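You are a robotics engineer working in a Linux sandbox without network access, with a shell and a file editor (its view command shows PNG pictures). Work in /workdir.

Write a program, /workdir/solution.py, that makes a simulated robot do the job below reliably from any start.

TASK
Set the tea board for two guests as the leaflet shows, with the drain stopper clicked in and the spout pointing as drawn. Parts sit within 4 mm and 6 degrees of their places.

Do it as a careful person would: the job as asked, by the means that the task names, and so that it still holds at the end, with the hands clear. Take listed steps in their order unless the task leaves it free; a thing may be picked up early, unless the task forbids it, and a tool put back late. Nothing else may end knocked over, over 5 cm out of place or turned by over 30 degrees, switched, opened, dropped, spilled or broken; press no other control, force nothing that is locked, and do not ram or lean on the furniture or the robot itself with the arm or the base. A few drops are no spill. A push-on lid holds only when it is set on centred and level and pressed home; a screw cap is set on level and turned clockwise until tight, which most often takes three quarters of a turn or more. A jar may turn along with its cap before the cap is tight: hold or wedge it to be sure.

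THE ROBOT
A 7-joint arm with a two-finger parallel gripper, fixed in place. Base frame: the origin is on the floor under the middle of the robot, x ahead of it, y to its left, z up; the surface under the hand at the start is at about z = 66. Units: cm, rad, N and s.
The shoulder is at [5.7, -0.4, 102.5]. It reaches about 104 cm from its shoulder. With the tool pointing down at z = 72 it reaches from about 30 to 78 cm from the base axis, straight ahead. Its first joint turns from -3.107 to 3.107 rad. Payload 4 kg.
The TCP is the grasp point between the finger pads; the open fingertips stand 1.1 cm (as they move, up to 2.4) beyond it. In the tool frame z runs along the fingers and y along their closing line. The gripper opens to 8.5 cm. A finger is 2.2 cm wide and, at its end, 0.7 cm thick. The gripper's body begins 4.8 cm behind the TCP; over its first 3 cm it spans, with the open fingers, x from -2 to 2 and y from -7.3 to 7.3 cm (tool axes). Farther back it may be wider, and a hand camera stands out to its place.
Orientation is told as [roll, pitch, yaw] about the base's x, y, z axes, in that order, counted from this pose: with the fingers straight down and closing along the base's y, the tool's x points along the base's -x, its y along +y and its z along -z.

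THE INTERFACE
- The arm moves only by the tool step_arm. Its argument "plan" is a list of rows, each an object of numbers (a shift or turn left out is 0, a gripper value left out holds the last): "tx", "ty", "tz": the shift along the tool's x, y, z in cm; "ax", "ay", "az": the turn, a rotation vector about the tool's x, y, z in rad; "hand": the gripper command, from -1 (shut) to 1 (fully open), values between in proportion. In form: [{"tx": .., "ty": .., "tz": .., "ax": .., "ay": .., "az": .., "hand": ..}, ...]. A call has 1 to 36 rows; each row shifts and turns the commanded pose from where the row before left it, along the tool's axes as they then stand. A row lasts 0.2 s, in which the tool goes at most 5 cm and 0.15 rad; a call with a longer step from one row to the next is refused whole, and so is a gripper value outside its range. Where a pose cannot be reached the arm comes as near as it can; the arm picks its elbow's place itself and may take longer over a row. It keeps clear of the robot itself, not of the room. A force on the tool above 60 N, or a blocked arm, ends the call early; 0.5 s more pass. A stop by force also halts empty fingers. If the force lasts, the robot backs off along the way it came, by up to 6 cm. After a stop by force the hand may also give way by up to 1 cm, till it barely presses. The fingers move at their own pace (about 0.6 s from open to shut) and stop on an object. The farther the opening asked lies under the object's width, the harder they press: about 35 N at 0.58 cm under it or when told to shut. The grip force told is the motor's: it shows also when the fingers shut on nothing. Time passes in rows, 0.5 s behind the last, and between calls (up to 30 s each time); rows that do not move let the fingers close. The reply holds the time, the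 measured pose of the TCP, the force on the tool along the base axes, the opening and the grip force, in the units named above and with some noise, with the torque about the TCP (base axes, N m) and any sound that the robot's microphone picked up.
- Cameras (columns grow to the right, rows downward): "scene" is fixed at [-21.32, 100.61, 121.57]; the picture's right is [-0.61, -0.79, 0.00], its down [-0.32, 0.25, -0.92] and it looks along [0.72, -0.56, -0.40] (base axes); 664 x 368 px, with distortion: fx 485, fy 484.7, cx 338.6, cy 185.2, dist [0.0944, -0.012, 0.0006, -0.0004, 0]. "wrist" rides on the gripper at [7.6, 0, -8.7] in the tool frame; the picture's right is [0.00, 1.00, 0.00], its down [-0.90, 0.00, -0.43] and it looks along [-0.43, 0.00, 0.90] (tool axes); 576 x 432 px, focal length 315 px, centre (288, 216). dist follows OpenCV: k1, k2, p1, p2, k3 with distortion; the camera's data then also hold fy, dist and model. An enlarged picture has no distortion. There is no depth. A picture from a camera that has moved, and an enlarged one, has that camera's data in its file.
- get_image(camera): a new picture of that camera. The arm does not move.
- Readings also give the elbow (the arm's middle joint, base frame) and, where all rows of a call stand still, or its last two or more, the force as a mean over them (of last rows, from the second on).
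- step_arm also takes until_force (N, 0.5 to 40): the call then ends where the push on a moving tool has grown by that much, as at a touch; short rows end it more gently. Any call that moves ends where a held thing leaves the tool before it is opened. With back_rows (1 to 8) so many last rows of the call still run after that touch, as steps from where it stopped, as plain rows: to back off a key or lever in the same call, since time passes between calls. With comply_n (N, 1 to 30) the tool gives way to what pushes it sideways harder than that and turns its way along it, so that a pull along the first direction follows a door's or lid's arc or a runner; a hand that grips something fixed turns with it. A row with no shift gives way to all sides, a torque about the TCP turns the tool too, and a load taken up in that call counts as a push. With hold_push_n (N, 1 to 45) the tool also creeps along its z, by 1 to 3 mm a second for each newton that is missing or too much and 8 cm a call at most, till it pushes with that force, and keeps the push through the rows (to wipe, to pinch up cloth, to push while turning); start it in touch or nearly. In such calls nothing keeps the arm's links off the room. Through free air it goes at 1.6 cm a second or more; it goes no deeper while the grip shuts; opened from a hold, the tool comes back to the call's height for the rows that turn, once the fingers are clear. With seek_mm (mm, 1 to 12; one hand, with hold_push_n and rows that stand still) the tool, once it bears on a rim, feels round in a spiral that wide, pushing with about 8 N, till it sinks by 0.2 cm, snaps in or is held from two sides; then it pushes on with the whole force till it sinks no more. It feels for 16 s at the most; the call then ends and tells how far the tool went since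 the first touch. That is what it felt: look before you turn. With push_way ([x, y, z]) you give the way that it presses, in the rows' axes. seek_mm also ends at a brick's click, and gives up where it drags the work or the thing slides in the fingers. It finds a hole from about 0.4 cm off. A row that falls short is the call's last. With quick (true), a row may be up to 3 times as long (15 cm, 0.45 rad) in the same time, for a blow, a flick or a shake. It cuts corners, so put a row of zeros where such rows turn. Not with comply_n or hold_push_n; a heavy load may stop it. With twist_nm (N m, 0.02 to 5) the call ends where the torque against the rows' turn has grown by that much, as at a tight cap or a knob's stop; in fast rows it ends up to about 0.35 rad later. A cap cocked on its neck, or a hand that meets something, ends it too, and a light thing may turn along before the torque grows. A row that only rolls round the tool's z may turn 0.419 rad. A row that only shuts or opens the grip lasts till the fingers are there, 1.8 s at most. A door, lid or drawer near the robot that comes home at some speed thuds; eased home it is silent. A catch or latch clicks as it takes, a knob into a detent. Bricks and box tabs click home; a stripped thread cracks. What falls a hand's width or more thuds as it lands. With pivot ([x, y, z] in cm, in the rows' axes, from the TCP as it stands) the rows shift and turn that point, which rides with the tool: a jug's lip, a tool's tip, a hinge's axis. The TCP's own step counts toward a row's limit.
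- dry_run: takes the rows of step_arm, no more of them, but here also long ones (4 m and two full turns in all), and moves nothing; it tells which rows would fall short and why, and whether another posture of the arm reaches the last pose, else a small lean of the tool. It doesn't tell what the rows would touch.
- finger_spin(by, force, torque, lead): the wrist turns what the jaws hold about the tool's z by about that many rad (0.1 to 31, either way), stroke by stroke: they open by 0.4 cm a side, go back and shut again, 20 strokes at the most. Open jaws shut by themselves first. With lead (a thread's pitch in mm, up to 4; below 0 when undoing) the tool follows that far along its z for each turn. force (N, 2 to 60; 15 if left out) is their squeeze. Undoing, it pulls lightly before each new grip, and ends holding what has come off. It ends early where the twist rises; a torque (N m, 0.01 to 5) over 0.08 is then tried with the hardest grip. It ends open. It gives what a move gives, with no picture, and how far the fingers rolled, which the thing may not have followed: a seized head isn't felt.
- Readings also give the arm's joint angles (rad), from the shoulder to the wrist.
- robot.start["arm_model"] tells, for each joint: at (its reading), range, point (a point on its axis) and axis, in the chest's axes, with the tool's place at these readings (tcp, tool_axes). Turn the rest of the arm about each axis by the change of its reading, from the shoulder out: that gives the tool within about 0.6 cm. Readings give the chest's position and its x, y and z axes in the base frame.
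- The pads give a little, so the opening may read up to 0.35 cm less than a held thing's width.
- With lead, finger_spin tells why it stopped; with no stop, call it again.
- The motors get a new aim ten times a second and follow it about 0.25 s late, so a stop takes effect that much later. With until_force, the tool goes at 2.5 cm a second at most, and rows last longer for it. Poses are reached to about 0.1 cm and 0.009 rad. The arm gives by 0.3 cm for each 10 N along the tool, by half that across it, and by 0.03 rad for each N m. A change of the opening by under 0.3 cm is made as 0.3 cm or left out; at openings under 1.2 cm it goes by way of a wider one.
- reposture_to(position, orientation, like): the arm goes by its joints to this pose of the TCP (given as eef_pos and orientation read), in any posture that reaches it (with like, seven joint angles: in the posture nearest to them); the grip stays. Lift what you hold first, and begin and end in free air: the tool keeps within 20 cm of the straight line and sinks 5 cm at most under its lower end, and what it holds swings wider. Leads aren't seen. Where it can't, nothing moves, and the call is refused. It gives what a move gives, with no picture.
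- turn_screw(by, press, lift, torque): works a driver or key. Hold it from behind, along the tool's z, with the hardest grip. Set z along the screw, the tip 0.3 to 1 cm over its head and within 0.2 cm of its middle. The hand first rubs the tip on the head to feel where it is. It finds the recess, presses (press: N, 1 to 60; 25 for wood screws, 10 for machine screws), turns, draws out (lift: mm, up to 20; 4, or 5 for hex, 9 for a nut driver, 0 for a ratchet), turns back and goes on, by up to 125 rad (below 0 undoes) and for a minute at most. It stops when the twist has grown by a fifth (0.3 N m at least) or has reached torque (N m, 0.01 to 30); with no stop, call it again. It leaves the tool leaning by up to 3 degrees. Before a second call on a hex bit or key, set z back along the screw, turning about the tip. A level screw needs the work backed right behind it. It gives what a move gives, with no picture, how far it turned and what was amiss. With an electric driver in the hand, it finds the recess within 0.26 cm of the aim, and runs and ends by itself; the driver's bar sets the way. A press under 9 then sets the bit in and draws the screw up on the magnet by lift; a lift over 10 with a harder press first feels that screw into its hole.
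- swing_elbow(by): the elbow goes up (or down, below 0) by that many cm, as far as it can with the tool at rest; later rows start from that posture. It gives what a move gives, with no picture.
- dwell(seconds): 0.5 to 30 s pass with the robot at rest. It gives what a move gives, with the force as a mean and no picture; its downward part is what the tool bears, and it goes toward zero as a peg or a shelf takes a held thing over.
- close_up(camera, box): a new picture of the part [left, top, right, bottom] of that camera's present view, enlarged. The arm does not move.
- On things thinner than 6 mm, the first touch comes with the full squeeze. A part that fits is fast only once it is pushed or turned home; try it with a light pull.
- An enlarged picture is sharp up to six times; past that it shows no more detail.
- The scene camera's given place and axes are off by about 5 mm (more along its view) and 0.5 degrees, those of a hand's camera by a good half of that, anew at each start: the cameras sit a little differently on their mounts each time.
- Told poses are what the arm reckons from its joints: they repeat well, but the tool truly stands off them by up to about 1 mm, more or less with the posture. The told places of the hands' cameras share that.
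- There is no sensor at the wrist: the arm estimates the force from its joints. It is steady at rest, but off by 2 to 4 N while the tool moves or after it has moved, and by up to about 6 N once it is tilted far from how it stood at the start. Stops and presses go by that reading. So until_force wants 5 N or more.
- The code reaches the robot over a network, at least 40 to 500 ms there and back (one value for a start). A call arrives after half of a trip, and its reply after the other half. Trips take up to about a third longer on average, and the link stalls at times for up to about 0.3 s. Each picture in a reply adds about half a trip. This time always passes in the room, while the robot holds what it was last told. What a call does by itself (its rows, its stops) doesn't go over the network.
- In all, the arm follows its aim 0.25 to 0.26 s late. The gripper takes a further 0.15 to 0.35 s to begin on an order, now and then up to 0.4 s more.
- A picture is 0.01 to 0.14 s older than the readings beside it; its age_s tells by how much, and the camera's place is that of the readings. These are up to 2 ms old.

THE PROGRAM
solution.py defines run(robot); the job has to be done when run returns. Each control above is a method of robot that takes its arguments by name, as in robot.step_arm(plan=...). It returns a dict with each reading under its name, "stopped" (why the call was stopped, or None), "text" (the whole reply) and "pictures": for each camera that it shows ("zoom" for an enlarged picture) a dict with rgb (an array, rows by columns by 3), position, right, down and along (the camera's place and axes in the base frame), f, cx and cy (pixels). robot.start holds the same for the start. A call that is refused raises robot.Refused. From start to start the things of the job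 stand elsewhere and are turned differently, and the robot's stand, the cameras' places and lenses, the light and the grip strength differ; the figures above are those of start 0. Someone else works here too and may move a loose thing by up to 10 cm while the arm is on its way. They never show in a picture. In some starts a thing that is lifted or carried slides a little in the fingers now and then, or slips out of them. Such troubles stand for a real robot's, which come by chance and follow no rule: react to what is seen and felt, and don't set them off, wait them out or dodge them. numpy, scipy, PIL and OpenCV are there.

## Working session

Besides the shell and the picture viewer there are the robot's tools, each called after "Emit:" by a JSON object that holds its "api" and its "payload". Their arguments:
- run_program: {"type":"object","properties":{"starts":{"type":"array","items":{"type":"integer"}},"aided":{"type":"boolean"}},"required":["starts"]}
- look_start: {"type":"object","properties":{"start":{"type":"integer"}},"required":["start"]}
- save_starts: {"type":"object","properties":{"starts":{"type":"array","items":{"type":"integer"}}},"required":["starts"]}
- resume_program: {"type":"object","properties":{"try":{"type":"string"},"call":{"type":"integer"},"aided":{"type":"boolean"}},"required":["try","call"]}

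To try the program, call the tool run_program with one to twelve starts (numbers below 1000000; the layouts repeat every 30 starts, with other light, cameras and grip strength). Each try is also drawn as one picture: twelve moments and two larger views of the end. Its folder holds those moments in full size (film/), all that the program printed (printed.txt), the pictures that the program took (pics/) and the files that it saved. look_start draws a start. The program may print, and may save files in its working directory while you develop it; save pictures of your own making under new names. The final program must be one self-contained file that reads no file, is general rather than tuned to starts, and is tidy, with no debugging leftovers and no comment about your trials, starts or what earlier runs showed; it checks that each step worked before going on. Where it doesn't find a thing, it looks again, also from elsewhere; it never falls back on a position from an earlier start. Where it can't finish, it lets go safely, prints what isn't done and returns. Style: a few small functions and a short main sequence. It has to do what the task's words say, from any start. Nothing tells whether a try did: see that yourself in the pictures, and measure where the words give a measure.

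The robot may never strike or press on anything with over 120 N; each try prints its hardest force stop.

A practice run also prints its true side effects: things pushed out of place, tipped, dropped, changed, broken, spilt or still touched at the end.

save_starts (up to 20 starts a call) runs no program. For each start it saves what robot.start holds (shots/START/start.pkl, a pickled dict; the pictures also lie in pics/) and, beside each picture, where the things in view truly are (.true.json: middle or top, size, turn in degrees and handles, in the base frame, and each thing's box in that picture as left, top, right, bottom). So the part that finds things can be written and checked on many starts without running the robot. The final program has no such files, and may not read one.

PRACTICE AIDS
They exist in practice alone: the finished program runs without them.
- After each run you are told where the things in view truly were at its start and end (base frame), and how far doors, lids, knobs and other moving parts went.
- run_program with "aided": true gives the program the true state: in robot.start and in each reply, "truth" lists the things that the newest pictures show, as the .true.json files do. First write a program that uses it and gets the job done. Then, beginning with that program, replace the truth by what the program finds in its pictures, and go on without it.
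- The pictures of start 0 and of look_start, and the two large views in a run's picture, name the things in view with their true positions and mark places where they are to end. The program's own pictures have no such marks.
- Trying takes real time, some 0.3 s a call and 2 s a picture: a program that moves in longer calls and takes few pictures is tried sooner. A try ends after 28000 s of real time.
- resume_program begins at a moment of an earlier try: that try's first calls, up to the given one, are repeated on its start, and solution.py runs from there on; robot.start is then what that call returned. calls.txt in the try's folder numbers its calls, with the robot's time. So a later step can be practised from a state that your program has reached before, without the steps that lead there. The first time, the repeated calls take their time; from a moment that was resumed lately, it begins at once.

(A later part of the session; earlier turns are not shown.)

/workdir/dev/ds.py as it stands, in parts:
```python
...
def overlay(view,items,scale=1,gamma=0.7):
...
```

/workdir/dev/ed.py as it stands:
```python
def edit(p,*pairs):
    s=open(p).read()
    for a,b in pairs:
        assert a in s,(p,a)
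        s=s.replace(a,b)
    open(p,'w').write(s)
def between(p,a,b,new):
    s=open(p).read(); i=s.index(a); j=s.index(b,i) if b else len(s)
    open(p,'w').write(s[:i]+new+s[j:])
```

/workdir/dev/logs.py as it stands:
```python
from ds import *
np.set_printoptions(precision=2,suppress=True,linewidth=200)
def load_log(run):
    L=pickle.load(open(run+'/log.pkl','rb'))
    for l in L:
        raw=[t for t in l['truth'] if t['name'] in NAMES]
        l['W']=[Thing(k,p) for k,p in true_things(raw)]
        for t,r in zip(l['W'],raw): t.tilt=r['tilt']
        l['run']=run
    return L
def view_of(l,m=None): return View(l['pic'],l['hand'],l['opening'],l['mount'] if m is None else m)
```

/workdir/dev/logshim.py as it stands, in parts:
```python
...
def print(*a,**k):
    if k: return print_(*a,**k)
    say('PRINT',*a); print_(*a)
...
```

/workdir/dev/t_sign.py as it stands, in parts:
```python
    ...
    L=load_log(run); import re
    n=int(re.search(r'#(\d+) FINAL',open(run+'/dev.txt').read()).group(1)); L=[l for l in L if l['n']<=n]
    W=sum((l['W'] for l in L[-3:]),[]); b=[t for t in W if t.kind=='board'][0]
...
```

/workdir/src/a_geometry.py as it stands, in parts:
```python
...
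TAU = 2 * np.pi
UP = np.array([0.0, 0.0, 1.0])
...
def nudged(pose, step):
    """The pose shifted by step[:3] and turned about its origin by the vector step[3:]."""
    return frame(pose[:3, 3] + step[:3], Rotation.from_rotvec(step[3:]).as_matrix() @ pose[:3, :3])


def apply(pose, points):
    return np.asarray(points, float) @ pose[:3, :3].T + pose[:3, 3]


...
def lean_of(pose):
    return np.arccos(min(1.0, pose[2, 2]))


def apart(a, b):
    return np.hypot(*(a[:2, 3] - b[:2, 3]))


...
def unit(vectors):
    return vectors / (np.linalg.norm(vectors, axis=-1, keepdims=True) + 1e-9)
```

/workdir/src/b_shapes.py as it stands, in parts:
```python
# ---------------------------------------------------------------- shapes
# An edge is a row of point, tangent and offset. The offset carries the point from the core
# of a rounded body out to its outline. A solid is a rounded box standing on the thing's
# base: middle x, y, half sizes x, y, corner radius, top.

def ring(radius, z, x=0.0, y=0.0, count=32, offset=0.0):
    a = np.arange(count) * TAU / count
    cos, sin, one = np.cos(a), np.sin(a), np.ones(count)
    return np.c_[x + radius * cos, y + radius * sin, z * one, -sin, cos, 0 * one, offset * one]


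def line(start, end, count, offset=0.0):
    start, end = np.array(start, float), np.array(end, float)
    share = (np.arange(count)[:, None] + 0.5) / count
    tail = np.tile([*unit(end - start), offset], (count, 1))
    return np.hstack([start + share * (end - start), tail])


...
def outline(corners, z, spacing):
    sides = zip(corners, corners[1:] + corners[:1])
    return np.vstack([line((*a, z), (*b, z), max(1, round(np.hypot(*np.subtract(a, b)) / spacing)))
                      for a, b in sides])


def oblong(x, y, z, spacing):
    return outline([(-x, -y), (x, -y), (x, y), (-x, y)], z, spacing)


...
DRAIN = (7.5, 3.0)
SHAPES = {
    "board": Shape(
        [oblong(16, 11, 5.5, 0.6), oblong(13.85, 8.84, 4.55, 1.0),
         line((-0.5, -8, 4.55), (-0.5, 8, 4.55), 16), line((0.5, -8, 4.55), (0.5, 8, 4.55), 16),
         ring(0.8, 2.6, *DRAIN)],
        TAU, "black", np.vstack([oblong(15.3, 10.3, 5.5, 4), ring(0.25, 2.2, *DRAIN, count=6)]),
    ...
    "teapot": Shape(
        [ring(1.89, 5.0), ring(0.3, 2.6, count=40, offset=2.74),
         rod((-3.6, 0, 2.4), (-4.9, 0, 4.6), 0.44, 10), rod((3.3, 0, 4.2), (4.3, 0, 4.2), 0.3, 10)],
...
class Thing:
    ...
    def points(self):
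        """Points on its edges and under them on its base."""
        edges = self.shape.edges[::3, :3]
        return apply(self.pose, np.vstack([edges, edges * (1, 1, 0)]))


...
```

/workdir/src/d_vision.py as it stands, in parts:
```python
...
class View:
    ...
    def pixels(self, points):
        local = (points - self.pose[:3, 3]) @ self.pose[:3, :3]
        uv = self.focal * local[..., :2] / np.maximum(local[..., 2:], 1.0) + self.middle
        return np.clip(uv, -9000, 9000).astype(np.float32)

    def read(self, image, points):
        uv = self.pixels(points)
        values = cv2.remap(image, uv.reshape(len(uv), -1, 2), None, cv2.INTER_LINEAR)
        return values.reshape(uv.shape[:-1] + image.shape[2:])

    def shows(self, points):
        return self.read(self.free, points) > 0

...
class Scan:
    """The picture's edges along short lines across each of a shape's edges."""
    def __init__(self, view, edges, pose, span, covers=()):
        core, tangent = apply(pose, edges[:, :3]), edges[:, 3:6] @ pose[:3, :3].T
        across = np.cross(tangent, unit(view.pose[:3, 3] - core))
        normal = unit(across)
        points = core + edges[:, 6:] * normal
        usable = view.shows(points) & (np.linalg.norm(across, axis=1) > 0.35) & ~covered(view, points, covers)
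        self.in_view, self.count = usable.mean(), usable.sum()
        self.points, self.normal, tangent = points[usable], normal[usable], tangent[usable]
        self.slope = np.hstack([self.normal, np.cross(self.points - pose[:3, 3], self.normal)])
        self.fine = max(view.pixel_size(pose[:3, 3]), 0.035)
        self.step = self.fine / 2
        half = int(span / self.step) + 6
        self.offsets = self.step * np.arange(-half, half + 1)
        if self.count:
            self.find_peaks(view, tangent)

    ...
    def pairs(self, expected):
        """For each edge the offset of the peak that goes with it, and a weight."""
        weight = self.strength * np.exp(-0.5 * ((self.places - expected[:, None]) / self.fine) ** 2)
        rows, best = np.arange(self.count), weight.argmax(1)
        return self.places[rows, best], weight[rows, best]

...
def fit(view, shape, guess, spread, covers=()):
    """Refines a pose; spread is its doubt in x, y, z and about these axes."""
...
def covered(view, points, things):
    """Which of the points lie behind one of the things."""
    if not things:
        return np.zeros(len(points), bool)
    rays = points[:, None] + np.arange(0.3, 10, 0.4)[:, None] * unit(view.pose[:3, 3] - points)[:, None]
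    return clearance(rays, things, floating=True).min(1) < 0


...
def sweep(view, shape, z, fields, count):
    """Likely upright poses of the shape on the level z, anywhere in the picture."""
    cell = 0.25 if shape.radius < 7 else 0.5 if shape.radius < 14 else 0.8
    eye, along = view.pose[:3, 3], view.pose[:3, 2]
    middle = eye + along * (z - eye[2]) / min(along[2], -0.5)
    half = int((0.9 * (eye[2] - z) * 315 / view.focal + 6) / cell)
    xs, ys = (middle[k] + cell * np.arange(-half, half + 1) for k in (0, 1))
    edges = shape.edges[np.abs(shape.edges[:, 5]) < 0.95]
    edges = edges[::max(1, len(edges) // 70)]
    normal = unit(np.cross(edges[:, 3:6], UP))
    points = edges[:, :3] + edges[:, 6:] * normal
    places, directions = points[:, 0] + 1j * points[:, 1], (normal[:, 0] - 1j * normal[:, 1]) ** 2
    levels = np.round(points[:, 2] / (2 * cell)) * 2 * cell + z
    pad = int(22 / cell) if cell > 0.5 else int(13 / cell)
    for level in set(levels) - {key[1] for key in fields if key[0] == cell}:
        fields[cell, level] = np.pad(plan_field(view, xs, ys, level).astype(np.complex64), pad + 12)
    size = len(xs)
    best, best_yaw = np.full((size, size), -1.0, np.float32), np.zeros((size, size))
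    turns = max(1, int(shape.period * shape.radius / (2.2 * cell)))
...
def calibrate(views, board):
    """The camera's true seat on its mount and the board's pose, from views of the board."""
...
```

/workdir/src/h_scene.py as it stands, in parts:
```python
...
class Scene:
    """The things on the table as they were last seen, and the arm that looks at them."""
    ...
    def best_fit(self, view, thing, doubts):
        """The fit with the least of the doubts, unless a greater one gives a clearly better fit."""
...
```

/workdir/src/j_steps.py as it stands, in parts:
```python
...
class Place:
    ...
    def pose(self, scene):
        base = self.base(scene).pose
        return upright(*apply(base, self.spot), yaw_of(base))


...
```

```bash
cd /workdir; export OMP_NUM_THREADS=1; cp -r src /tmp/src_017; python - <<'E'
import sys; sys.path.insert(0,'dev')
from ed import edit
edit('src/b_shapes.py',
("""# An edge is a row of point, tangent and offset. The offset carries the point from the core
# of a rounded body out to its outline. A solid is a rounded box standing on the thing's
# base: middle x, y, half sizes x, y, corner radius, top.

def ring(radius, z, x=0.0, y=0.0, count=32, offset=0.0):
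    a = np.arange(count) * TAU / count
    cos, sin, one = np.cos(a), np.sin(a), np.ones(count)
    return np.c_[x + radius * cos, y + radius * sin, z * one, -sin, cos, 0 * one, offset * one]
""","""# An edge is a row of point, tangent, offset and facing. The offset carries the point from the
# core of a rounded body out to its outline. The edge shows only from where the upward part of
# its outward normal lies between the two numbers of facing. A solid is a rounded box standing
# on the thing's base: middle x, y, half sizes x, y, corner radius, top.

def ring(radius, z, x=0.0, y=0.0, count=32, offset=0.0, facing=(-1, 1)):
    a = np.arange(count) * TAU / count
    cos, sin, one = np.cos(a), np.sin(a), np.ones(count)
    return np.c_[x + radius * cos, y + radius * sin, z * one, -sin, cos, np.outer(one, (0, offset, *facing))]


def barrel(profile, count):
    \"\"\"The outline of a convex turned body, from the radii and heights of its rings.\"\"\"
    bounds = np.r_[-1, -unit(np.diff(profile, axis=0))[:, 0], 1]
    return np.vstack([ring(*corner, count=count, facing=bounds[k:k + 2]) for k, corner in enumerate(profile)])
"""),
("[*unit(end - start), offset]","[*unit(end - start), offset, -1, 1]"),
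("ring(0.3, 2.6, count=40, offset=2.74),","barrel([(2.15, 0), (2.8, 1.25), (3.0, 2.5), (2.8, 3.75), (2.15, 5.0)], 40),"))
edit('src/d_vision.py',
("""        points = core + edges[:, 6:] * normal
        usable = view.shows(points) & (np.linalg.norm(across, axis=1) > 0.35) & ~covered(view, points, covers)
        self.in_view, self.count = usable.mean(), usable.sum()
""","""        points = core + edges[:, 6:7] * normal
        facing = (edges[:, 7] <= normal @ pose[:3, 2]) & (normal @ pose[:3, 2] <= edges[:, 8])
        usable = facing & view.shows(points) & (np.linalg.norm(across, axis=1) > 0.35) & ~covered(view, points, covers)
        self.count = usable.sum()
        self.in_view = self.count / facing.sum()
"""),
("edges = shape.edges[np.abs(shape.edges[:, 5]) < 0.95]","edges = shape.edges[(np.abs(shape.edges[:, 5]) < 0.95) & (shape.edges[:, 7] * shape.edges[:, 8] < 0)]"),
("points = edges[:, :3] + edges[:, 6:] * normal","points = edges[:, :3] + edges[:, 6:7] * normal"))
E
cat > dev/t_held.py <<'E'
# overlays of held parts at their true pose
from logs import *
ims=[]; kinds=sys.argv[1].split(',')
for k in kinds:
  for run in sys.argv[2:]:
    L=load_log(run)
    for l in L:
        if l['held']==k and l['tag']=='line_up':
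            v=view_of(l); t=min([t for t in l['W'] if t.kind==k],key=lambda t:apart(t.pose,l['hand']))
            f=fit(v,t.shape,t.pose,(.1,.1,.03,0,0,.02))
            s=min(3,250/(v.focal*(t.shape.radius+.6)/np.linalg.norm(t.pose[:3,3]-v.pose[:3,3])))
            im=overlay(v,[(k,f.pose)],s)
            c=(v.pixels(apply(t.pose,[(0,0,t.shape.height/2)]))[0]*s).astype(int); 
            im=cv2.copyMakeBorder(im,400,400,400,400,0); r=270
            ims.append(im[c[1]+400-r:c[1]+400+r,c[0]+400-r:c[0]+400+r]); break
n=len(sys.argv)-2
cv2.imwrite('m.png',np.vstack([np.hstack(ims[i:i+n]) for i in range(0,len(ims),n)])[...,::-1])
E
python dev/t_held.py coaster,pitcher,lid runs/017_start1[236]; python dev/t_bias.py 'runs/017_*'
```

```text
    board view   6 -0.01 -0.03 sd 0.01 0.02 | close  21 -0.02 -0.02 sd 0.03 0.02 | 
  leaflet 
  stopper close   8 -0.03 -0.03 sd 0.03 0.03 | held   8 -0.08 -0.03 sd 0.06 0.04 | 
    grate view  10 -0.03 -0.04 sd 0.03 0.03 | close 142 -0.04 -0.02 sd 0.04 0.05 | held  16 -0.04 -0.01 sd 0.05 0.04 | 
   teapot view   8 -0.01 -0.05 sd 0.03 0.04 | close  28 -0.02 -0.02 sd 0.04 0.04 | held  18 -0.11 -0.02 sd 0.05 0.05 | 
      lid close  15 -0.03 -0.03 sd 0.05 0.05 | held   7  0.02 -0.02 sd 0.05 0.04 | 
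  pitcher close  22 -0.06 -0.01 sd 0.04 0.06 | 
    sieve close  13 -0.04 -0.03 sd 0.06 0.03 | held   8 -0.06 -0.02 sd 0.04 0.04 | 
 tortoise close  15 -0.06 -0.02 sd 0.06 0.04 | held   7 -0.06 -0.03 sd 0.08 0.05 | 
  coaster view   2 -0.02 -0.01 sd 0.01 0.01 | close  68 -0.04 -0.02 sd 0.04 0.05 | held  16 -0.09 -0.02 sd 0.05 0.06 | 
 tall cup view   1  0.01  0.06 sd 0.00 0.00 | close  39 -0.04 -0.02 sd 0.04 0.05 | held   9 -0.04 -0.02 sd 0.05 0.05 | 
 wide cup view   3 -0.01 -0.01 sd 0.03 0.03 | close  28 -0.03 -0.00 sd 0.04 0.05 | held  18 -0.06 -0.01 sd 0.04 0.04 | 
runs/017_start12 ('view', np.float64(nan)) ('close', array([-0.08, -0.02])) ('held', array([-0.1 , -0.04]))
runs/017_start13 ('view', np.float64(nan)) ('close', array([-0.01, -0.03])) ('held', array([-0.04, -0.03]))
runs/017_start14 ('view', array([-0.02,  0.01])) ('close', array([-0.04,  0.02])) ('held', array([-0.04, -0.  ]))
runs/017_start15 ('view', array([-0.  , -0.06])) ('close', array([-0.02, -0.07])) ('held', array([-0.07, -0.06]))
runs/017_start16 ('view', np.float64(nan)) ('close', array([-0.03, -0.03])) ('held', array([-0.04, -0.01]))
runs/017_start18 ('view', array([-0.03, -0.03])) ('close', array([-0.04,  0.  ])) ('held', array([-0.06,  0.01]))
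runs/017_start19 ('view', array([-0.  , -0.07])) ('close', array([-0.02, -0.02])) ('held', array([-0.05, -0.01]))
runs/017_start2 ('view', array([-0.05, -0.02])) ('close', array([-0.06, -0.02])) ('held', array([-0.11, -0.02]))
numpy/_core/fromnumeric.py:3860: RuntimeWarning: Mean of empty slice.
  return _methods._mean(a, axis=axis, dtype=dtype,
numpy/_core/_methods.py:144: RuntimeWarning: invalid value encountered in scalar divide
  ret = ret.dtype.type(ret / rcount)
```

View /workdir/m.png

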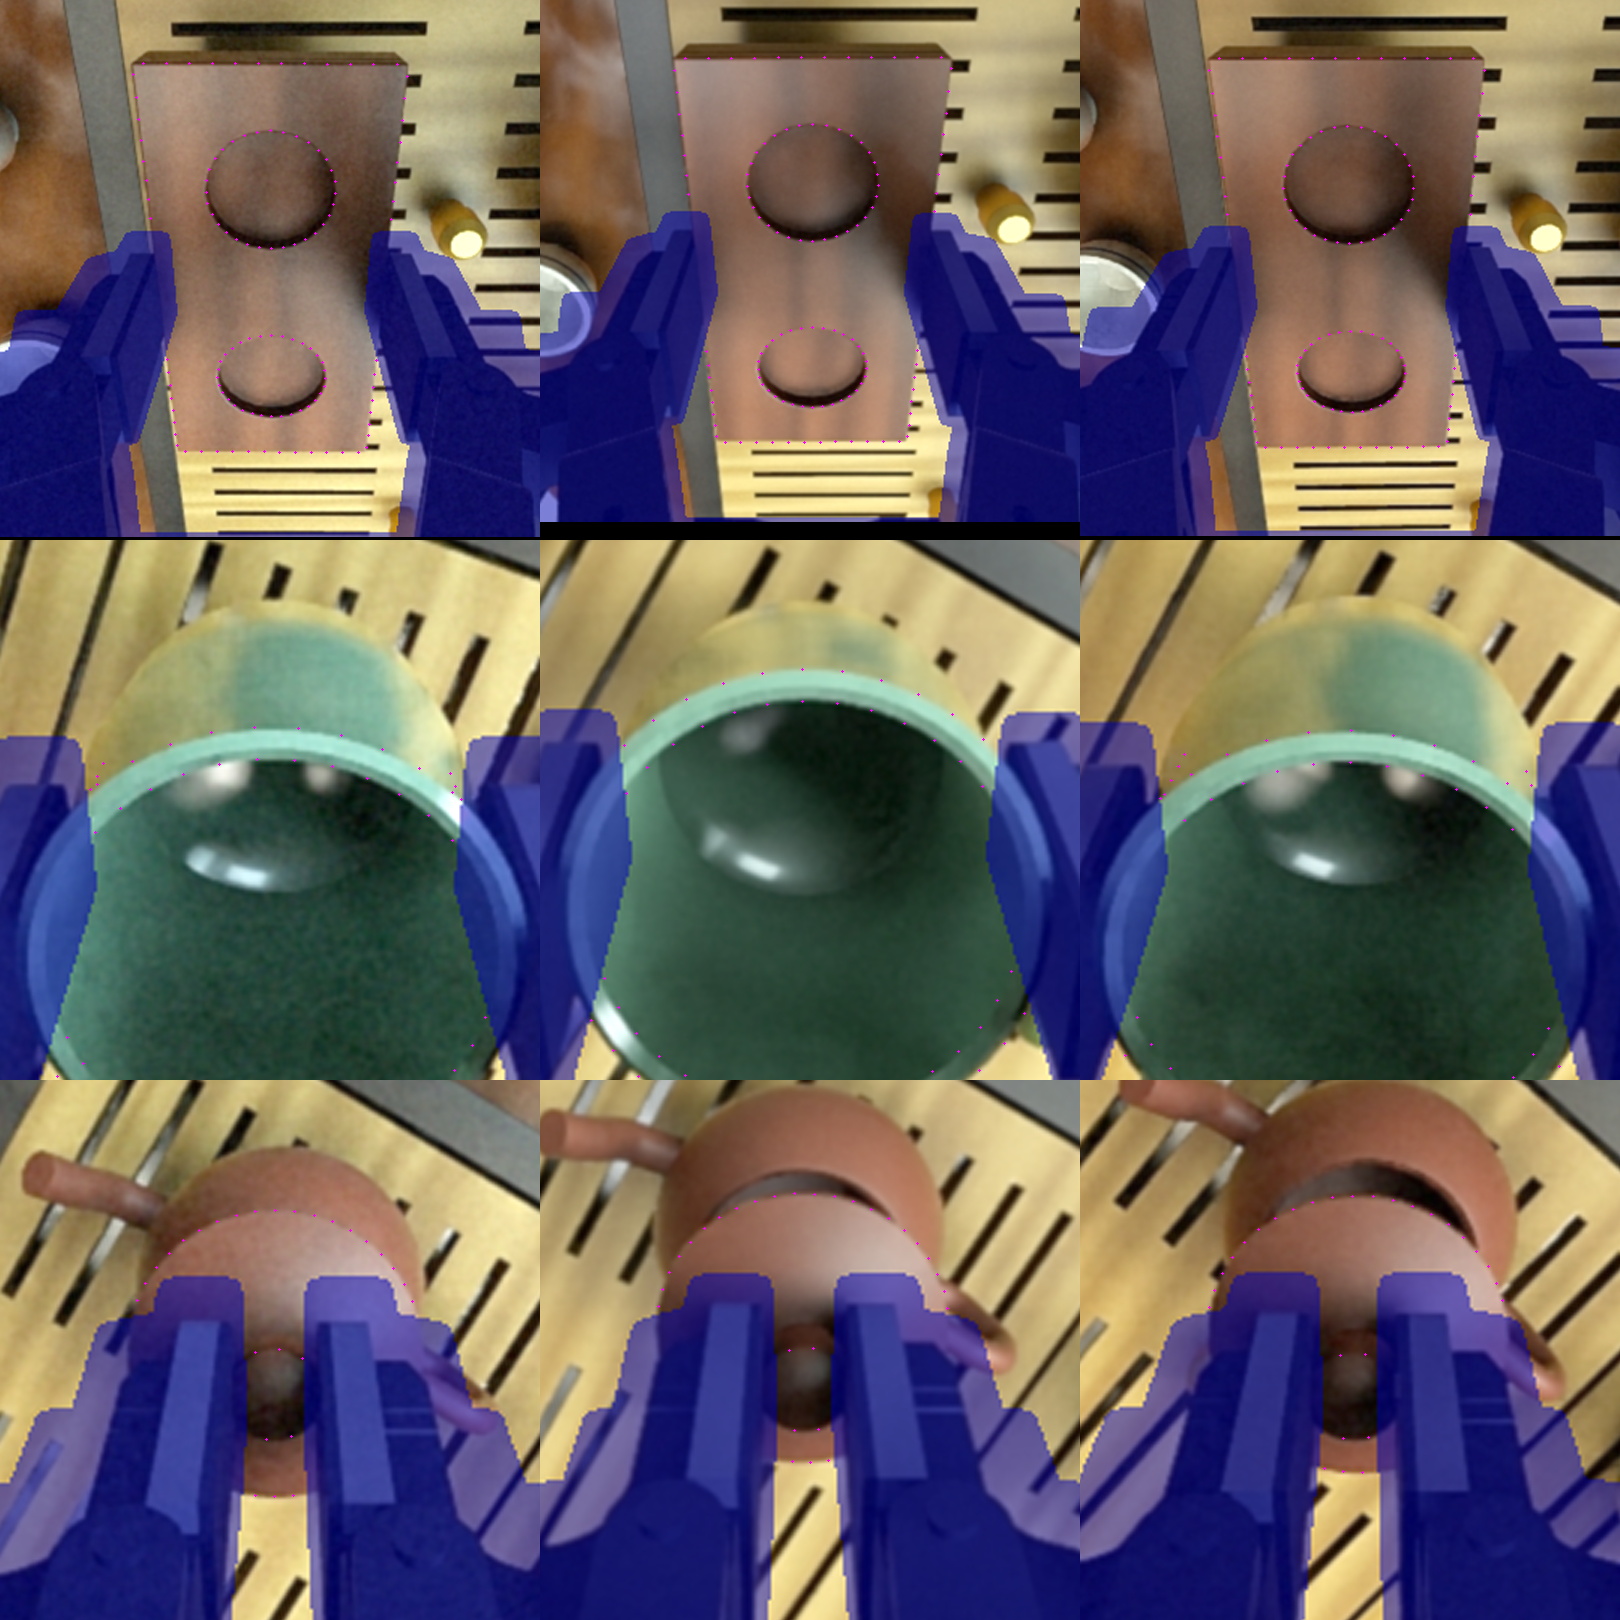

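```bash
cd /workdir; export OMP_NUM_THREADS=1; cat > dev/t_cal.py <<'E'
# joint estimate of the true mount from all views with truth; compare with calibrate()
from logs import *
from multiprocessing import Pool
def pairs_of(v,t,cov):
    f=fit(v,t.shape,t.pose,(.15,.15,.05,.005,.005,.02*(t.shape.period>0)),cov)
    if f.support<.6 or f.in_view<.25: return
    sc=Scan(v,t.shape.edges,f.pose,.1,cov); o,w=sc.pairs(np.zeros(sc.count))
    rays=apply(np.linalg.inv(v.pose),sc.points+o[:,None]*sc.normal); pl=sc.normal@v.pose[:3,:3]
    pl=unit(pl-unit(rays)*(pl*unit(rays)).sum(1,keepdims=True))
    return v.told,apply(t.pose@np.linalg.inv(f.pose),sc.points),pl*w[:,None]/np.sqrt(sc.count)
def job(run):
    cv2.setNumThreads(1); L=load_log(run); mount=L[-1]['mount']; P=[]
    for l in L[3:]:
        v=view_of(l,mount)
        for t in l['W']:
            if t.tilt>0 or t.kind in('leaflet','tortoise','lid','stopper'): continue
            p=pairs_of(v,t,[o for o in l['W'] if o is not t and o.kind!='board' and apart(o.pose,t.pose)<25])
            if p: P.append(p)
    def res(x):
        m=nudged(np.eye(4),x[:6])
        return np.concatenate([(apply(np.linalg.inv(told@m),pts+x[6:9])*pl).sum(1) for told,pts,pl in P])
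    x=least_squares(res,np.zeros(9),x_scale=[1,1,1,.02,.02,.02,1,1,1]).x
    c=np.r_[mount[:3,3],Rotation.from_matrix(mount[:3,:3]).as_rotvec()]
    return np.r_[(c-x[:6])*[1,1,1,100,100,100],x[6:],x[:3]]
if __name__=='__main__':
    R=np.array(Pool(2).map(job,sorted(sum((glob.glob(a) for a in sys.argv[1:]),[]))))
    print(R); print(R.mean(0),R.std(0),sep='\n')
E
time python dev/t_cal.py 'runs/017_*' 'runs/016_*'
```

```text
[[ 0.04  0.04 -0.08  0.08 -0.05  0.02  0.11 -0.04 -0.06 -0.06 -0.03  0.4 ]
 [ 0.02  0.02 -0.05  0.02 -0.08 -0.04  0.04  0.01 -0.03 -0.21  0.15  0.28]
 [ 0.03  0.16 -0.11  0.4  -0.17  0.02  0.06  0.09 -0.09  0.01 -0.59 -0.05]
 [-0.    0.12 -0.1   0.17  0.05  0.04  0.03  0.05 -0.13 -0.03  0.35 -0.51]
 [ 0.06  0.05 -0.05  0.09 -0.14 -0.02  0.03  0.03 -0.05 -0.03  0.02 -0.75]
 [ 0.04  0.04 -0.03  0.1  -0.06 -0.04  0.02  0.03 -0.01  0.25 -0.09  0.09]
 [ 0.06  0.11 -0.12  0.15 -0.18 -0.04  0.01 -0.01 -0.13  0.11 -0.14 -0.33]
 [ 0.01  0.04 -0.09  0.07 -0.01  0.09  0.04 -0.15 -0.08  0.05 -0.11 -0.05]
 [ 0.04  0.16 -0.02  0.32 -0.03 -0.03 -0.12 -0.06 -0.05  0.13 -0.04  0.02]
 [ 0.03  0.07 -0.06  0.17 -0.1  -0.09  0.03  0.13 -0.08 -0.16 -0.13 -0.2 ]
 [-0.03  0.07 -0.03  0.15  0.05  0.05  0.16  0.05 -0.05  0.07 -0.04 -0.55]
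 [ 0.08  0.11 -0.11  0.18 -0.23 -0.03  0.04  0.   -0.06 -0.3  -0.36  0.36]
 [ 0.03  0.09 -0.06  0.25 -0.05 -0.02 -0.03 -0.04 -0.08  0.38 -0.02  0.07]
 [ 0.02  0.14 -0.03  0.28 -0.05 -0.05 -0.04  0.03 -0.08 -0.14  0.11  0.44]
 [ 0.01  0.06 -0.08  0.1   0.01  0.03  0.08 -0.   -0.07 -0.01  0.12 -0.23]
 [ 0.05  0.13 -0.1   0.29 -0.17  0.04 -0.01 -0.05 -0.06  0.32  0.05  0.01]]
[ 0.03  0.09 -0.07  0.18 -0.07 -0.    0.03  0.01 -0.07  0.02 -0.05 -0.06]
[0.02 0.04 0.03 0.1  0.08 0.04 0.06 0.06 0.03 0.18 0.21 0.34]
real	1m33.404s
user	2m48.644s
sys	0m1.328s
```

```bash
cd /workdir; export OMP_NUM_THREADS=1; cat > dev/t_cal2.py <<'E'
# bias of held parts along the tool's x under variants of the board model
from logs import *
from multiprocessing import Pool
def board(dx=0,dz=0,di=0,dzi=0):
    SHAPES['board'].edges=np.vstack([oblong(16+dx, 11+dx, 5.5+dz, 0.6), oblong(13.85+di, 8.84+di, 4.55+dzi, 1.0),
         line((-0.5, -8, 4.55+dzi), (-0.5, 8, 4.55+dzi), 16), line((0.5, -8, 4.55+dzi), (0.5, 8, 4.55+dzi), 16),ring(0.8, 2.6, *DRAIN)])
VAR=[{},dict(dx=-.04),dict(dx=.04),dict(dz=.07,dzi=.07),dict(dzi=.07),dict(di=.05)]
def job(run):
    cv2.setNumThreads(1); L=load_log(run); out=[]
    n0=[i for i,l in enumerate(L) if l['mount'][0,3]!=0][0]
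    b=[t for l in L for t in l['W'] if t.kind=='board'][0]
    V=[view_of(l,np.eye(4)) for l in L[:n0]]
    for var in VAR:
        board(**var); m,bp=calibrate(V,b.pose); off=bp[:3,3]-b.pose[:3,3]; off[2]=0; R=[]
        for l in L[n0:]:
            if l['tag']!='line_up': continue
            t=min([t for t in l['W'] if t.kind==l['held']],key=lambda t:apart(t.pose,l['hand']))
            if t.tilt>0 or t.kind in('lid','tortoise'): continue
            v=view_of(l,m); u=unit(l['hand'][:3,0]*(1,1,0)); w=np.cross(UP,u)
            f=fit(v,t.shape,t.pose,(.15,.15,.08,.005,.005,.02*(t.shape.period>0)))
            if f.support>.5: e=f.pose[:3,3]-t.pose[:3,3]-off; R.append((e@u,e@w,e[2]))
        out.append(np.mean(R,0))
    return out
if __name__=='__main__':
    R=np.array(Pool(2).map(job,sorted(sum((glob.glob(a) for a in sys.argv[1:]),[]))))
    np.set_printoptions(precision=3)
    for v,m,s in zip(VAR,R.mean(0),R.std(0)): print(v,m,s)
E
time python dev/t_cal2.py 'runs/017_*' 'runs/016_*'
```

```text
{} [-0.043 -0.018  0.025] [0.032 0.027 0.021]
{'dx': -0.04} [-0.04  -0.031  0.007] [0.031 0.026 0.021]
{'dx': 0.04} [-0.047 -0.011  0.039] [0.033 0.027 0.025]
{'dz': 0.07, 'dzi': 0.07} [-0.065 -0.02   0.052] [0.032 0.027 0.025]
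{'dzi': 0.07} [-0.059 -0.027  0.033] [0.033 0.028 0.023]
{'di': 0.05} [-0.052 -0.024  0.024] [0.034 0.03  0.025]
real	0m18.016s
user	0m30.779s
sys	0m2.543s
```

```bash
cd /workdir; export OMP_NUM_THREADS=1; cat > dev/t_replay.py <<'E'
# replays measure_held on logged line-up views, from the logged prior
from logs import *
from multiprocessing import Pool
exec(open('src/h_scene.py').read())
import os
if os.environ.get('PATCH'): exec(open(os.environ['PATCH']).read())
def job(run):
    cv2.setNumThreads(1); L=load_log(run); R=[]
    n0=[i for i,l in enumerate(L) if l['mount'][0,3]!=0][0]
    b=[t for l in L for t in l['W'] if t.kind=='board'][0]
    m,bp=calibrate([view_of(l,np.eye(4)) for l in L[:n0]],b.pose); off=bp[:3,3]-b.pose[:3,3]; off[2]=0
    for l in L[n0:]:
        if l['tag'] not in('line_up','pick_up') or l['n']>330: continue
        S=Scene(None); S.things=[Thing(k,p) for k,p in l['things']]; v=view_of(l,m)
        if l['held']:
            th=min([t for t in S.things if t.kind==l['held']],key=lambda t:apart(t.pose,l['hand']))
            f=S.best_fit(v,th,[(0.1, 0.08, 0.01), (0.3, 0.4, 0.06), (0.5, 0.7, 0.2)])
        else:
            th=min([t for t in S.things if t.shape.grips],key=lambda t:np.linalg.norm(t.pose[:3,3]-l['hand'][:3,3]))
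            f=S.best_fit(v,th,[(0.15,), (0.6,)])
        c=[t for t in l['W'] if t.kind==th.kind]
        if not c: continue
        t=min(c,key=lambda t:apart(t.pose,th.pose))
        if t.tilt>0 or apart(t.pose,th.pose)>1: continue
        u=unit(l['hand'][:3,0]*(1,1,0)); w=np.cross(UP,u); e=f.pose[:3,3]-t.pose[:3,3]-off
        R.append((th.kind,l['tag'],e@u,e@w,e[2],f.support,np.degrees(lean_of(f.pose))))
    return R
if __name__=='__main__':
    R=sum(Pool(2).map(job,sorted(sum((glob.glob(a) for a in sys.argv[1:]),[]))),[])
    for k in SHAPES:
        for tag in('pick_up','line_up'):
            X=np.array([r[2:] for r in R if r[:2]==(k,tag)])
            if len(X): print('%9s %s %3d'%(k,tag[:4],len(X)),'%5.2f %5.2f %5.2f'%tuple(X.mean(0)[:3]),'sd %.2f %.2f %.2f'%tuple(X.std(0)[:3]),'sup %.2f %.2f lean %.1f'%(X[:,3].mean(),X[:,3].min(),X[:,4].max()),end=' |' if tag=='pick_up' else '\n')
E
cat > /tmp/p1.py <<'E'
def find_peaks(self, view, tangent):
    lines = self.points[:, None] + self.offsets[:, None] * self.normal[:, None]
    rgb = sum(view.read(view.rgb, lines + k * self.fine * tangent[:, None]) for k in (-1.3, 0, 1.3)) / 3
    rise = np.linalg.norm(gaussian_filter1d(rgb, 0.9, axis=1, order=1)/(gaussian_filter1d(rgb, 7, axis=1)+25), axis=2) * 2
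    before, after = np.roll(rise, 1, 1), np.roll(rise, -1, 1)
    floor = 0.02 + 1.5 * view.grain
    is_peak = (rise > before) & (rise >= after) & view.shows(lines)
    self.strength = is_peak * rise ** 4 / (rise ** 4 + floor ** 4)
    bend = np.minimum(before - 2 * rise + after, -1e-6)
    self.places = self.offsets + self.step * np.clip(0.5 * (before - after) / bend, -1, 1)
Scan.find_peaks=find_peaks
E
python dev/t_replay.py 'runs/017_*' 'runs/016_*'; PATCH=/tmp/p1.py python dev/t_replay.py 'runs/017_*' 'runs/016_*'
```

```text
  stopper pick  16 -0.02 -0.03  0.00 sd 0.04 0.04 0.00 sup 0.90 0.75 lean 0.0 |  stopper line   9 -0.05 -0.02  0.00 sd 0.06 0.06 0.09 sup 0.95 0.92 lean 1.4
    grate pick  31 -0.04  0.00  0.02 sd 0.05 0.05 0.03 sup 0.95 0.89 lean 0.0 |    grate line  30 -0.04 -0.03  0.07 sd 0.05 0.04 0.05 sup 0.89 0.77 lean 0.6
   teapot pick  25 -0.02 -0.02  0.01 sd 0.05 0.05 0.02 sup 0.78 0.63 lean 0.0 |   teapot line  22 -0.02 -0.01  0.08 sd 0.05 0.05 0.05 sup 0.77 0.71 lean 0.6
      lid pick  16 -0.01 -0.03  0.01 sd 0.05 0.04 0.01 sup 0.88 0.80 lean 0.0 |      lid line   9 -0.05 -0.01  0.06 sd 0.05 0.06 0.12 sup 0.86 0.77 lean 10.7
  pitcher pick  16 -0.04 -0.01  0.01 sd 0.06 0.05 0.01 sup 0.88 0.82 lean 0.0 |  pitcher line  16 -0.02  0.01  0.05 sd 0.07 0.04 0.06 sup 0.79 0.67 lean 0.8
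    sieve pick  16 -0.02 -0.03  0.01 sd 0.05 0.05 0.01 sup 0.87 0.79 lean 0.0 |    sieve line   9 -0.05 -0.01  0.03 sd 0.06 0.03 0.03 sup 0.76 0.69 lean 0.4
 tortoise pick  16 -0.07 -0.01  0.00 sd 0.06 0.05 0.00 sup 0.81 0.64 lean 0.0 | tortoise line  12 -0.08 -0.02 -0.00 sd 0.07 0.04 0.04 sup 0.70 0.45 lean 0.5
  coaster pick  33 -0.04 -0.02 -0.01 sd 0.05 0.06 0.02 sup 0.90 0.79 lean 0.0 |  coaster line  31 -0.04 -0.03  0.00 sd 0.11 0.05 0.05 sup 0.86 0.33 lean 0.7
 tall cup pick  29 -0.02 -0.02  0.00 sd 0.05 0.04 0.00 sup 0.89 0.74 lean 0.0 | tall cup line  24 -0.04 -0.01  0.01 sd 0.05 0.04 0.04 sup 0.86 0.77 lean 0.6
 wide cup pick  33 -0.02 -0.01  0.00 sd 0.05 0.04 0.01 sup 0.84 0.53 lean 0.0 | wide cup line  20 -0.03 -0.02  0.02 sd 0.05 0.04 0.04 sup 0.83 0.69 lean 0.5
  stopper pick  16 -0.01 -0.02 -0.00 sd 0.04 0.04 0.00 sup 0.90 0.83 lean 0.0 |  stopper line   9 -0.04 -0.01  0.00 sd 0.05 0.07 0.08 sup 0.95 0.92 lean 2.5
    grate pick  31 -0.04  0.01  0.02 sd 0.05 0.05 0.03 sup 0.93 0.84 lean 0.0 |    grate line  30 -0.04 -0.02  0.06 sd 0.05 0.04 0.06 sup 0.86 0.74 lean 1.1
   teapot pick  25 -0.01 -0.01  0.01 sd 0.05 0.05 0.02 sup 0.77 0.64 lean 0.0 |   teapot line  22 -0.01 -0.00  0.08 sd 0.05 0.04 0.04 sup 0.77 0.69 lean 0.5
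      lid pick  16 -0.01 -0.02  0.01 sd 0.05 0.04 0.01 sup 0.91 0.83 lean 0.0 |      lid line   9 -0.03  0.00  0.03 sd 0.04 0.05 0.09 sup 0.86 0.76 lean 6.4
  pitcher pick  16 -0.03 -0.01  0.01 sd 0.06 0.05 0.01 sup 0.87 0.80 lean 0.0 |  pitcher line  16 -0.01  0.01  0.05 sd 0.07 0.04 0.06 sup 0.78 0.68 lean 0.7
    sieve pick  16 -0.02 -0.02  0.00 sd 0.05 0.05 0.01 sup 0.86 0.78 lean 0.0 |    sieve line   9 -0.04  0.00  0.03 sd 0.06 0.03 0.03 sup 0.75 0.68 lean 0.4
 tortoise pick  16 -0.06 -0.01  0.00 sd 0.06 0.05 0.00 sup 0.81 0.65 lean 0.0 | tortoise line  12 -0.07 -0.02 -0.01 sd 0.07 0.04 0.04 sup 0.71 0.44 lean 0.5
  coaster pick  33 -0.03 -0.02 -0.01 sd 0.05 0.06 0.02 sup 0.90 0.80 lean 0.0 |  coaster line  31 -0.03 -0.02 -0.00 sd 0.11 0.05 0.05 sup 0.87 0.32 lean 0.7
 tall cup pick  29 -0.01 -0.01  0.00 sd 0.05 0.04 0.00 sup 0.86 0.73 lean 0.0 | tall cup line  24 -0.03 -0.01  0.00 sd 0.05 0.04 0.04 sup 0.83 0.75 lean 0.6
 wide cup pick  33 -0.01 -0.00 -0.00 sd 0.05 0.04 0.01 sup 0.83 0.57 lean 0.0 | wide cup line  20 -0.02 -0.01  0.01 sd 0.04 0.04 0.03 sup 0.83 0.71 lean 0.4
```

```bash
cd /workdir; grep -E "held (lid|stopper|tortoise)" runs/01[67]_*/dev.txt | sed 's/runs\///; s/\/dev.txt//' | tr -s ' ' | cut -c1-190
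```

```text
016_start1: 102 #40 held stopper ok ['0.96/0.5', '0.99/0.5', '0.99/0.5'] moved [ 0.04 -0.08 0.01] lean 0.1 err [ 0.05 -0.08 0.06] yaw -0.0 true tilt 1 w 2.39
016_start1: 247 #117 held tortoise ok ['0.73/0.8', '0.75/0.8', '0.75/0.8'] moved [ 0.06 -0.09 0. ] lean 0.5 err [-0.13 -0.06 0.03] yaw -0.1 true tilt 0 w 3.47
016_start1: 305 #153 held lid ok ['0.61/0.6', '0.70/0.6', '0.82/0.6'] moved [0.16 0.08 0.23] lean 7.0 err [ 0.22 -0.03 0.27] yaw -0.0 true tilt 1 w 1.28
016_start1: 307 #155 held lid ok ['0.76/0.6', '0.79/0.6', '0.79/0.6'] moved [ 0.08 -0.06 0.02] lean 0.3 err [0.08 0.05 0.5 ] yaw -0.0 true tilt 7 w 1.28
016_start10: 95 #40 held stopper ok ['0.92/0.5', '0.99/0.5', '0.99/0.5'] moved [-0.05 -0.03 0.02] lean 0.2 err [0.15 0.02 0.21] yaw -0.0 true tilt 1 w 2.36
016_start10: 268 #134 held tortoise ok ['0.86/0.8', '0.87/0.8', '0.87/0.8'] moved [-0.03 0.01 0.02] lean 0.4 err [-0.1 -0.02 0.07] yaw 0.4 true tilt 1 w 3.44
016_start10: 324 #170 held lid ok ['0.69/0.6', '0.72/0.6', '0.72/0.6'] moved [0.04 0. 0.02] lean 0.3 err [-0.05 0.03 0.09] yaw 0.0 true tilt 1 w 1.28
016_start11: 101 #40 held stopper ok ['0.92/0.5', '0.97/0.5', '0.89/0.5'] moved [ 0. -0.03 0. ] lean 0.2 err [-0.06 0.04 -0.02] yaw 0.0 true tilt 1 w 2.35
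016_start11: 276 #133 held tortoise ok ['0.64/0.8', '0.66/0.8', '0.66/0.8'] moved [-0.07 0.08 0.05] lean 0.4 err [-0.21 0.05 0.09] yaw 0.1 true tilt 0 w 3.43
016_start11: 333 #169 held lid ok ['0.68/0.5', '0.70/0.6', '0.76/0.6'] moved [ 0.05 -0.06 0.16] lean 5.8 err [ 0.12 -0.12 0.2 ] yaw -0.0 true tilt 1 w 1.24
016_start11: 335 #171 held lid ok ['0.78/0.6', '0.83/0.6', '0.82/0.5'] moved [-0.03 0.02 -0.01] lean 0.2 err [ 0.01 -0. 0.38] yaw -0.0 true tilt 6 w 1.24
016_start3: 94 #40 held stopper ok ['0.88/0.5', '0.97/0.5', '0.99/0.5'] moved [-0.05 0.03 -0.03] lean 1.2 err [-0.08 -0.01 -0.06] yaw -0.0 true tilt 1 w 2.32
016_start3: 246 #130 held tortoise ok ['0.81/0.8', '0.82/0.8', '0.70/0.8'] moved [-0.03 0.07 -0. ] lean 0.4 err [-0.13 0.04 0.01] yaw -0.0 true tilt 0 w 3.44
016_start3: 302 #166 held lid ok ['0.82/0.5', '0.84/0.5', '0.88/0.5'] moved [0. 0.07 0. ] lean 0.1 err [-0.13 -0.04 -0.05] yaw -0.0 true tilt 0 w 1.28
016_start4: 94 #40 held stopper ok ['0.83/0.4', '0.99/0.5', '0.99/0.5'] moved [ 0.05 -0.06 -0.13] lean 1.5 err [0.06 0.1 0.17] yaw -0.0 true tilt 0 w 2.3
016_start4: 227 #117 held tortoise ok ['0.78/0.8', '0.77/0.8', '0.78/0.8'] moved [-0.03 -0.04 0. ] lean 0.3 err [-0.08 0.04 0.07] yaw 0.4 true tilt 0 w 3.46
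016_start4: 279 #153 held lid ok ['0.65/0.6', '0.82/0.6', '0.83/0.6'] moved [-0.01 0.1 0.08] lean 2.3 err [0.15 0.05 0.14] yaw -0.0 true tilt 0 w 1.28
016_start4: 281 #155 held lid ok ['0.79/0.6', '0.80/0.6', '0.76/0.6'] moved [-0.03 -0.05 -0.02] lean 0.3 err [0.02 0.06 0.2 ] yaw 0.0 true tilt 3 w 1.28
016_start5: 94 #40 held stopper ok ['0.95/0.5', '0.98/0.5', '0.99/0.5'] moved [-0.08 -0.02 0.03] lean 0.3 err [-0.02 -0.1 0.02] yaw -0.0 true tilt 0 w 2.32
016_start5: 227 #117 held tortoise ok ['0.78/0.8', '0.79/0.8', '0.79/0.8'] moved [-0.01 0.04 0. ] lean 0.0 err [-0.15 0.03 0.05] yaw 0.2 true tilt 0 w 3.44
016_start5: 280 #153 held lid ok ['0.72/0.6', '0.79/0.6', '0.76/0.6'] moved [0.02 0.02 0.01] lean 0.3 err [-0.05 -0.02 0.13] yaw -0.0 true tilt 0 w 1.27
016_start7: 105 #40 held stopper ok ['0.93/0.5', '0.98/0.5', '0.99/0.5'] moved [ 0. -0.08 0.03] lean 0.2 err [-0.1 -0.17 -0.01] yaw -0.0 true tilt 0 w 2.31
016_start7: 254 #117 held tortoise ok ['0.81/0.8', '0.82/0.8', '0.82/0.8'] moved [-0.06 0.05 0.04] lean 0.3 err [-0.18 -0.07 -0.02] yaw 0.4 true tilt 0 w 3.44
016_start7: 310 #153 held lid ok ['0.82/0.5', '0.87/0.5', '0.67/0.5'] moved [-0.03 -0.03 -0.01] lean 0.1 err [-0.04 -0.11 0.15] yaw -0.0 true tilt 0 w 1.28
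016_start8: 108 #40 held stopper ok ['0.92/0.5', '0.99/0.5', '0.93/0.5'] moved [ 0.04 -0.12 -0. ] lean 0.1 err [-0.06 -0.17 0.06] yaw 0.0 true tilt 0 w 2.37
016_start8: 268 #117 held tortoise ok ['0.83/0.8', '0.84/0.8', '0.83/0.8'] moved [-0.06 -0.17 0.04] lean 0.4 err [-0.18 -0.19 0.02] yaw -0.1 true tilt 0 w 3.46
016_start8: 335 #153 held lid ok ['0.88/0.5', '0.91/0.5', '0.59/0.6'] moved [ 0.05 -0.1 0.02] lean 0.2 err [-0.04 -0.13 0.04] yaw -0.0 true tilt 0 w 1.28
017_start12: 90 #40 held stopper ok ['0.97/0.5', '0.99/0.5', '0.99/0.5'] moved [-0.03 -0.01 0. ] lean 0.0 err [-0.28 -0.14 0.04] yaw 0.0 true tilt 1 w 2.35
017_start12: 241 #119 held tortoise ok ['0.66/0.9', '0.69/0.9', '0.69/0.9'] moved [-0.09 0.02 -0.04] lean 0.1 err [-0.18 -0.14 0.02] yaw -0.5 true tilt 1 w 5.83
017_start12: 297 #155 held lid ok ['0.94/0.5', '0.96/0.5', '0.96/0.5'] moved [-0.01 0.03 0. ] lean 0.1 err [-0.17 -0.16 0.01] yaw 0.0 true tilt 1 w 1.28
017_start13: 99 #40 held stopper ok ['0.93/0.5', '0.89/0.5', '0.90/0.5'] moved [ 0.02 0.06 -0.03] lean 0.2 err [0.05 0.1 0.02] yaw -0.0 true tilt 1 w 2.32
017_start13: 247 #118 held tortoise ok ['0.73/0.8', '0.75/0.8', '0.74/0.8'] moved [-0.04 0.06 -0. ] lean 0.4 err [-0.01 0.02 -0.02] yaw 0.0 true tilt 0 w 3.44
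017_start13: 305 #154 held lid ok ['0.93/0.5', '0.94/0.5', '0.76/0.5'] moved [ 0.04 0.08 -0.01] lean 0.1 err [-0.03 0.15 -0.03] yaw 0.0 true tilt 0 w 1.29
017_start14: 104 #40 held stopper ok ['0.92/0.5', '0.96/0.5', '0.98/0.5'] moved [-0.05 0.01 0.01] lean 0.3 err [ 0.16 -0.01 -0. ] yaw -0.0 true tilt 1 w 2.36
017_start14: 289 #138 held tortoise ok ['0.78/0.8', '0.79/0.8', '0.79/0.8'] moved [ 0.03 0.07 -0.04] lean 0.3 err [0.15 0. 0.07] yaw -0.3 true tilt 1 w 3.44
017_start14: 351 #174 held lid ok ['0.91/0.5', '0.92/0.5', '0.92/0.5'] moved [ 0.01 0.13 -0.03] lean 0.5 err [0.1 0.06 0.05] yaw 0.0 true tilt 0 w 1.28
017_start15: 104 #40 held stopper ok ['0.94/0.5', '0.97/0.5', '0.98/0.5'] moved [-0.03 -0.05 0.05] lean 0.1 err [-0.01 -0.1 0.06] yaw 0.0 true tilt 0 w 2.37
017_start15: 375 #200 held tortoise ok ['0.45/0.8', '0.41/0.8', '0.19/0.7'] moved [-0.01 -0.03 0.03] lean 0.2 err [0.01 0.02 0.08] yaw 0.3 true tilt 0 w 3.45
017_start15: 438 #236 held lid ok ['0.78/0.6', '0.80/0.6', '0.80/0.6'] moved [ 0.01 -0.04 0.02] lean 0.1 err [0.07 0.03 0. ] yaw -0.0 true tilt 1 w 1.29
017_start16: 100 #40 held stopper ok ['0.95/0.5', '0.98/0.5', '0.99/0.5'] moved [-0.03 -0.04 0.01] lean 0.4 err [-0.03 -0.09 0.03] yaw 0.0 true tilt 0 w 2.4
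017_start16: 263 #119 held tortoise ok ['0.62/0.8', '0.63/0.8', '0.63/0.8'] moved [ 0. 0.06 -0.01] lean 0.5 err [-0.08 0.01 -0.04] yaw -0.3 true tilt 0 w 3.45
017_start16: 329 #155 held lid ok ['0.94/0.5', '0.92/0.5', '0.95/0.5'] moved [ 0.06 -0.04 0.01] lean 0.2 err [-0. -0.09 -0. ] yaw -0.0 true tilt 1 w 1.25
017_start18: 113 #40 held stopper ok ['0.76/0.5', '0.92/0.5', '0.93/0.5'] moved [-0.04 -0.02 -0.18] lean 1.4 err [-0.17 0.02 -0.23] yaw -0.0 true tilt 0 w 2.4
017_start18: 286 #117 held tortoise ok ['0.73/0.8', '0.74/0.8', '0.74/0.8'] moved [ 0.02 -0.02 -0.02] lean 0.4 err [-0.2 0.01 0.02] yaw -0.9 true tilt 0 w 3.46
017_start18: 359 #153 held lid ok ['0.85/0.5', '0.87/0.5', '0.88/0.4'] moved [-0.03 0.02 -0.01] lean 0.0 err [-0.07 0.05 -0.01] yaw 0.0 true tilt 1 w 1.28
017_start19: 107 #40 held stopper ok ['0.92/0.5', '0.96/0.5', '0.97/0.5'] moved [ 0.07 -0.06 0.05] lean 0.3 err [ 0.1 -0.04 0. ] yaw -0.0 true tilt 0 w 2.36
017_start19: 367 #174 held tortoise ok ['0.64/0.8', '0.65/0.8', '0.65/0.8'] moved [ 0. -0.09 -0.02] lean 0.4 err [ 0.11 -0.05 0.13] yaw 0.1 true tilt 1 w 3.44
017_start19: 436 #210 held lid ok ['0.71/0.6', '0.79/0.6', '0.82/0.5'] moved [-0.14 -0.08 0.24] lean 10.6 err [ 0.03 -0.1 0.29] yaw -0.0 true tilt 0 w 1.28
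017_start19: 438 #212 held lid ok ['0.55/0.5', '0.73/0.6', '0.81/0.6'] moved [ 0.09 -0.08 -0.2 ] lean 5.7 err [0.16 0.07 0.67] yaw -0.0 true tilt 10 w 1.28
017_start19: 440 #214 held lid ok ['0.79/0.6', '0.81/0.6', '0.69/0.6'] moved [ 0.05 0.01 -0.02] lean 0.1 err [ 0.16 -0.01 0.36] yaw -0.0 true tilt 5 w 1.28
017_start2: 98 #40 held stopper ok ['0.96/0.5', '0.99/0.5', '0.99/0.5'] moved [ 0. -0.05 0.01] lean 0.3 err [-0.08 -0.14 0.04] yaw 0.0 true tilt 0 w 2.4
017_start2: 320 #178 held tortoise ok ['0.75/0.8', '0.74/0.8', '0.75/0.8'] moved [-0.04 -0.07 0.03] lean 0.2 err [-0.14 -0.09 0.04] yaw -0.7 true tilt 0 w 3.44
017_start2: 383 #215 held lid ok ['0.61/0.6', '0.69/0.6', '0.77/0.6'] moved [ 0.02 -0.13 -0.01] lean 6.6 err [ 0.08 -0.16 0.04] yaw 0.0 true tilt 0 w 1.28
017_start2: 384 #217 held lid ok ['0.83/0.6', '0.82/0.6', '0.85/0.5'] moved [ 0.04 -0.01 0. ] lean 0.2 err [0.03 0.01 0.31] yaw 0.0 true tilt 7 w 1.28
```

```bash
cd /workdir; export OMP_NUM_THREADS=1; cat > dev/t_zoom.py <<'E'
from logs import *
ims=[]; k=sys.argv[1]
for a in sys.argv[2:]:
    run,ns=a.split(':'); L=load_log('runs/'+run)
    for l in L:
        if str(l['n']) in ns.split(','):
            v=view_of(l); t=min([t for t in l['W'] if t.kind==k],key=lambda t:apart(t.pose,l['hand']))
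            f=fit(v,t.shape,t.pose,(.1,.1,.03,0,0,.02))
            s=min(7,250/(v.focal*(t.shape.radius+.4)/np.linalg.norm(t.pose[:3,3]-v.pose[:3,3])))
            im=overlay(v,[(k,f.pose)],s)
            c=(v.pixels(apply(t.pose,[(0,0,t.shape.height/2)]))[0]*s).astype(int); 
            im=cv2.copyMakeBorder(im,400,400,400,400,0); r=260
            ims.append(im[c[1]+400-r:c[1]+400+r,c[0]+400-r:c[0]+400+r].copy()); cv2.putText(ims[-1],'%s %d %.2f'%(run,l['n'],f.support),(5,20),0,.6,(255,255,0))
while len(ims)%3: ims.append(0*ims[0])
cv2.imwrite('m.png',np.vstack([np.hstack(ims[i:i+3]) for i in range(0,len(ims),3)])[...,::-1])
E
python dev/t_zoom.py lid 017_start19:202,205,210 017_start2:210,215 016_start1:153
```

```text
(no output)
```

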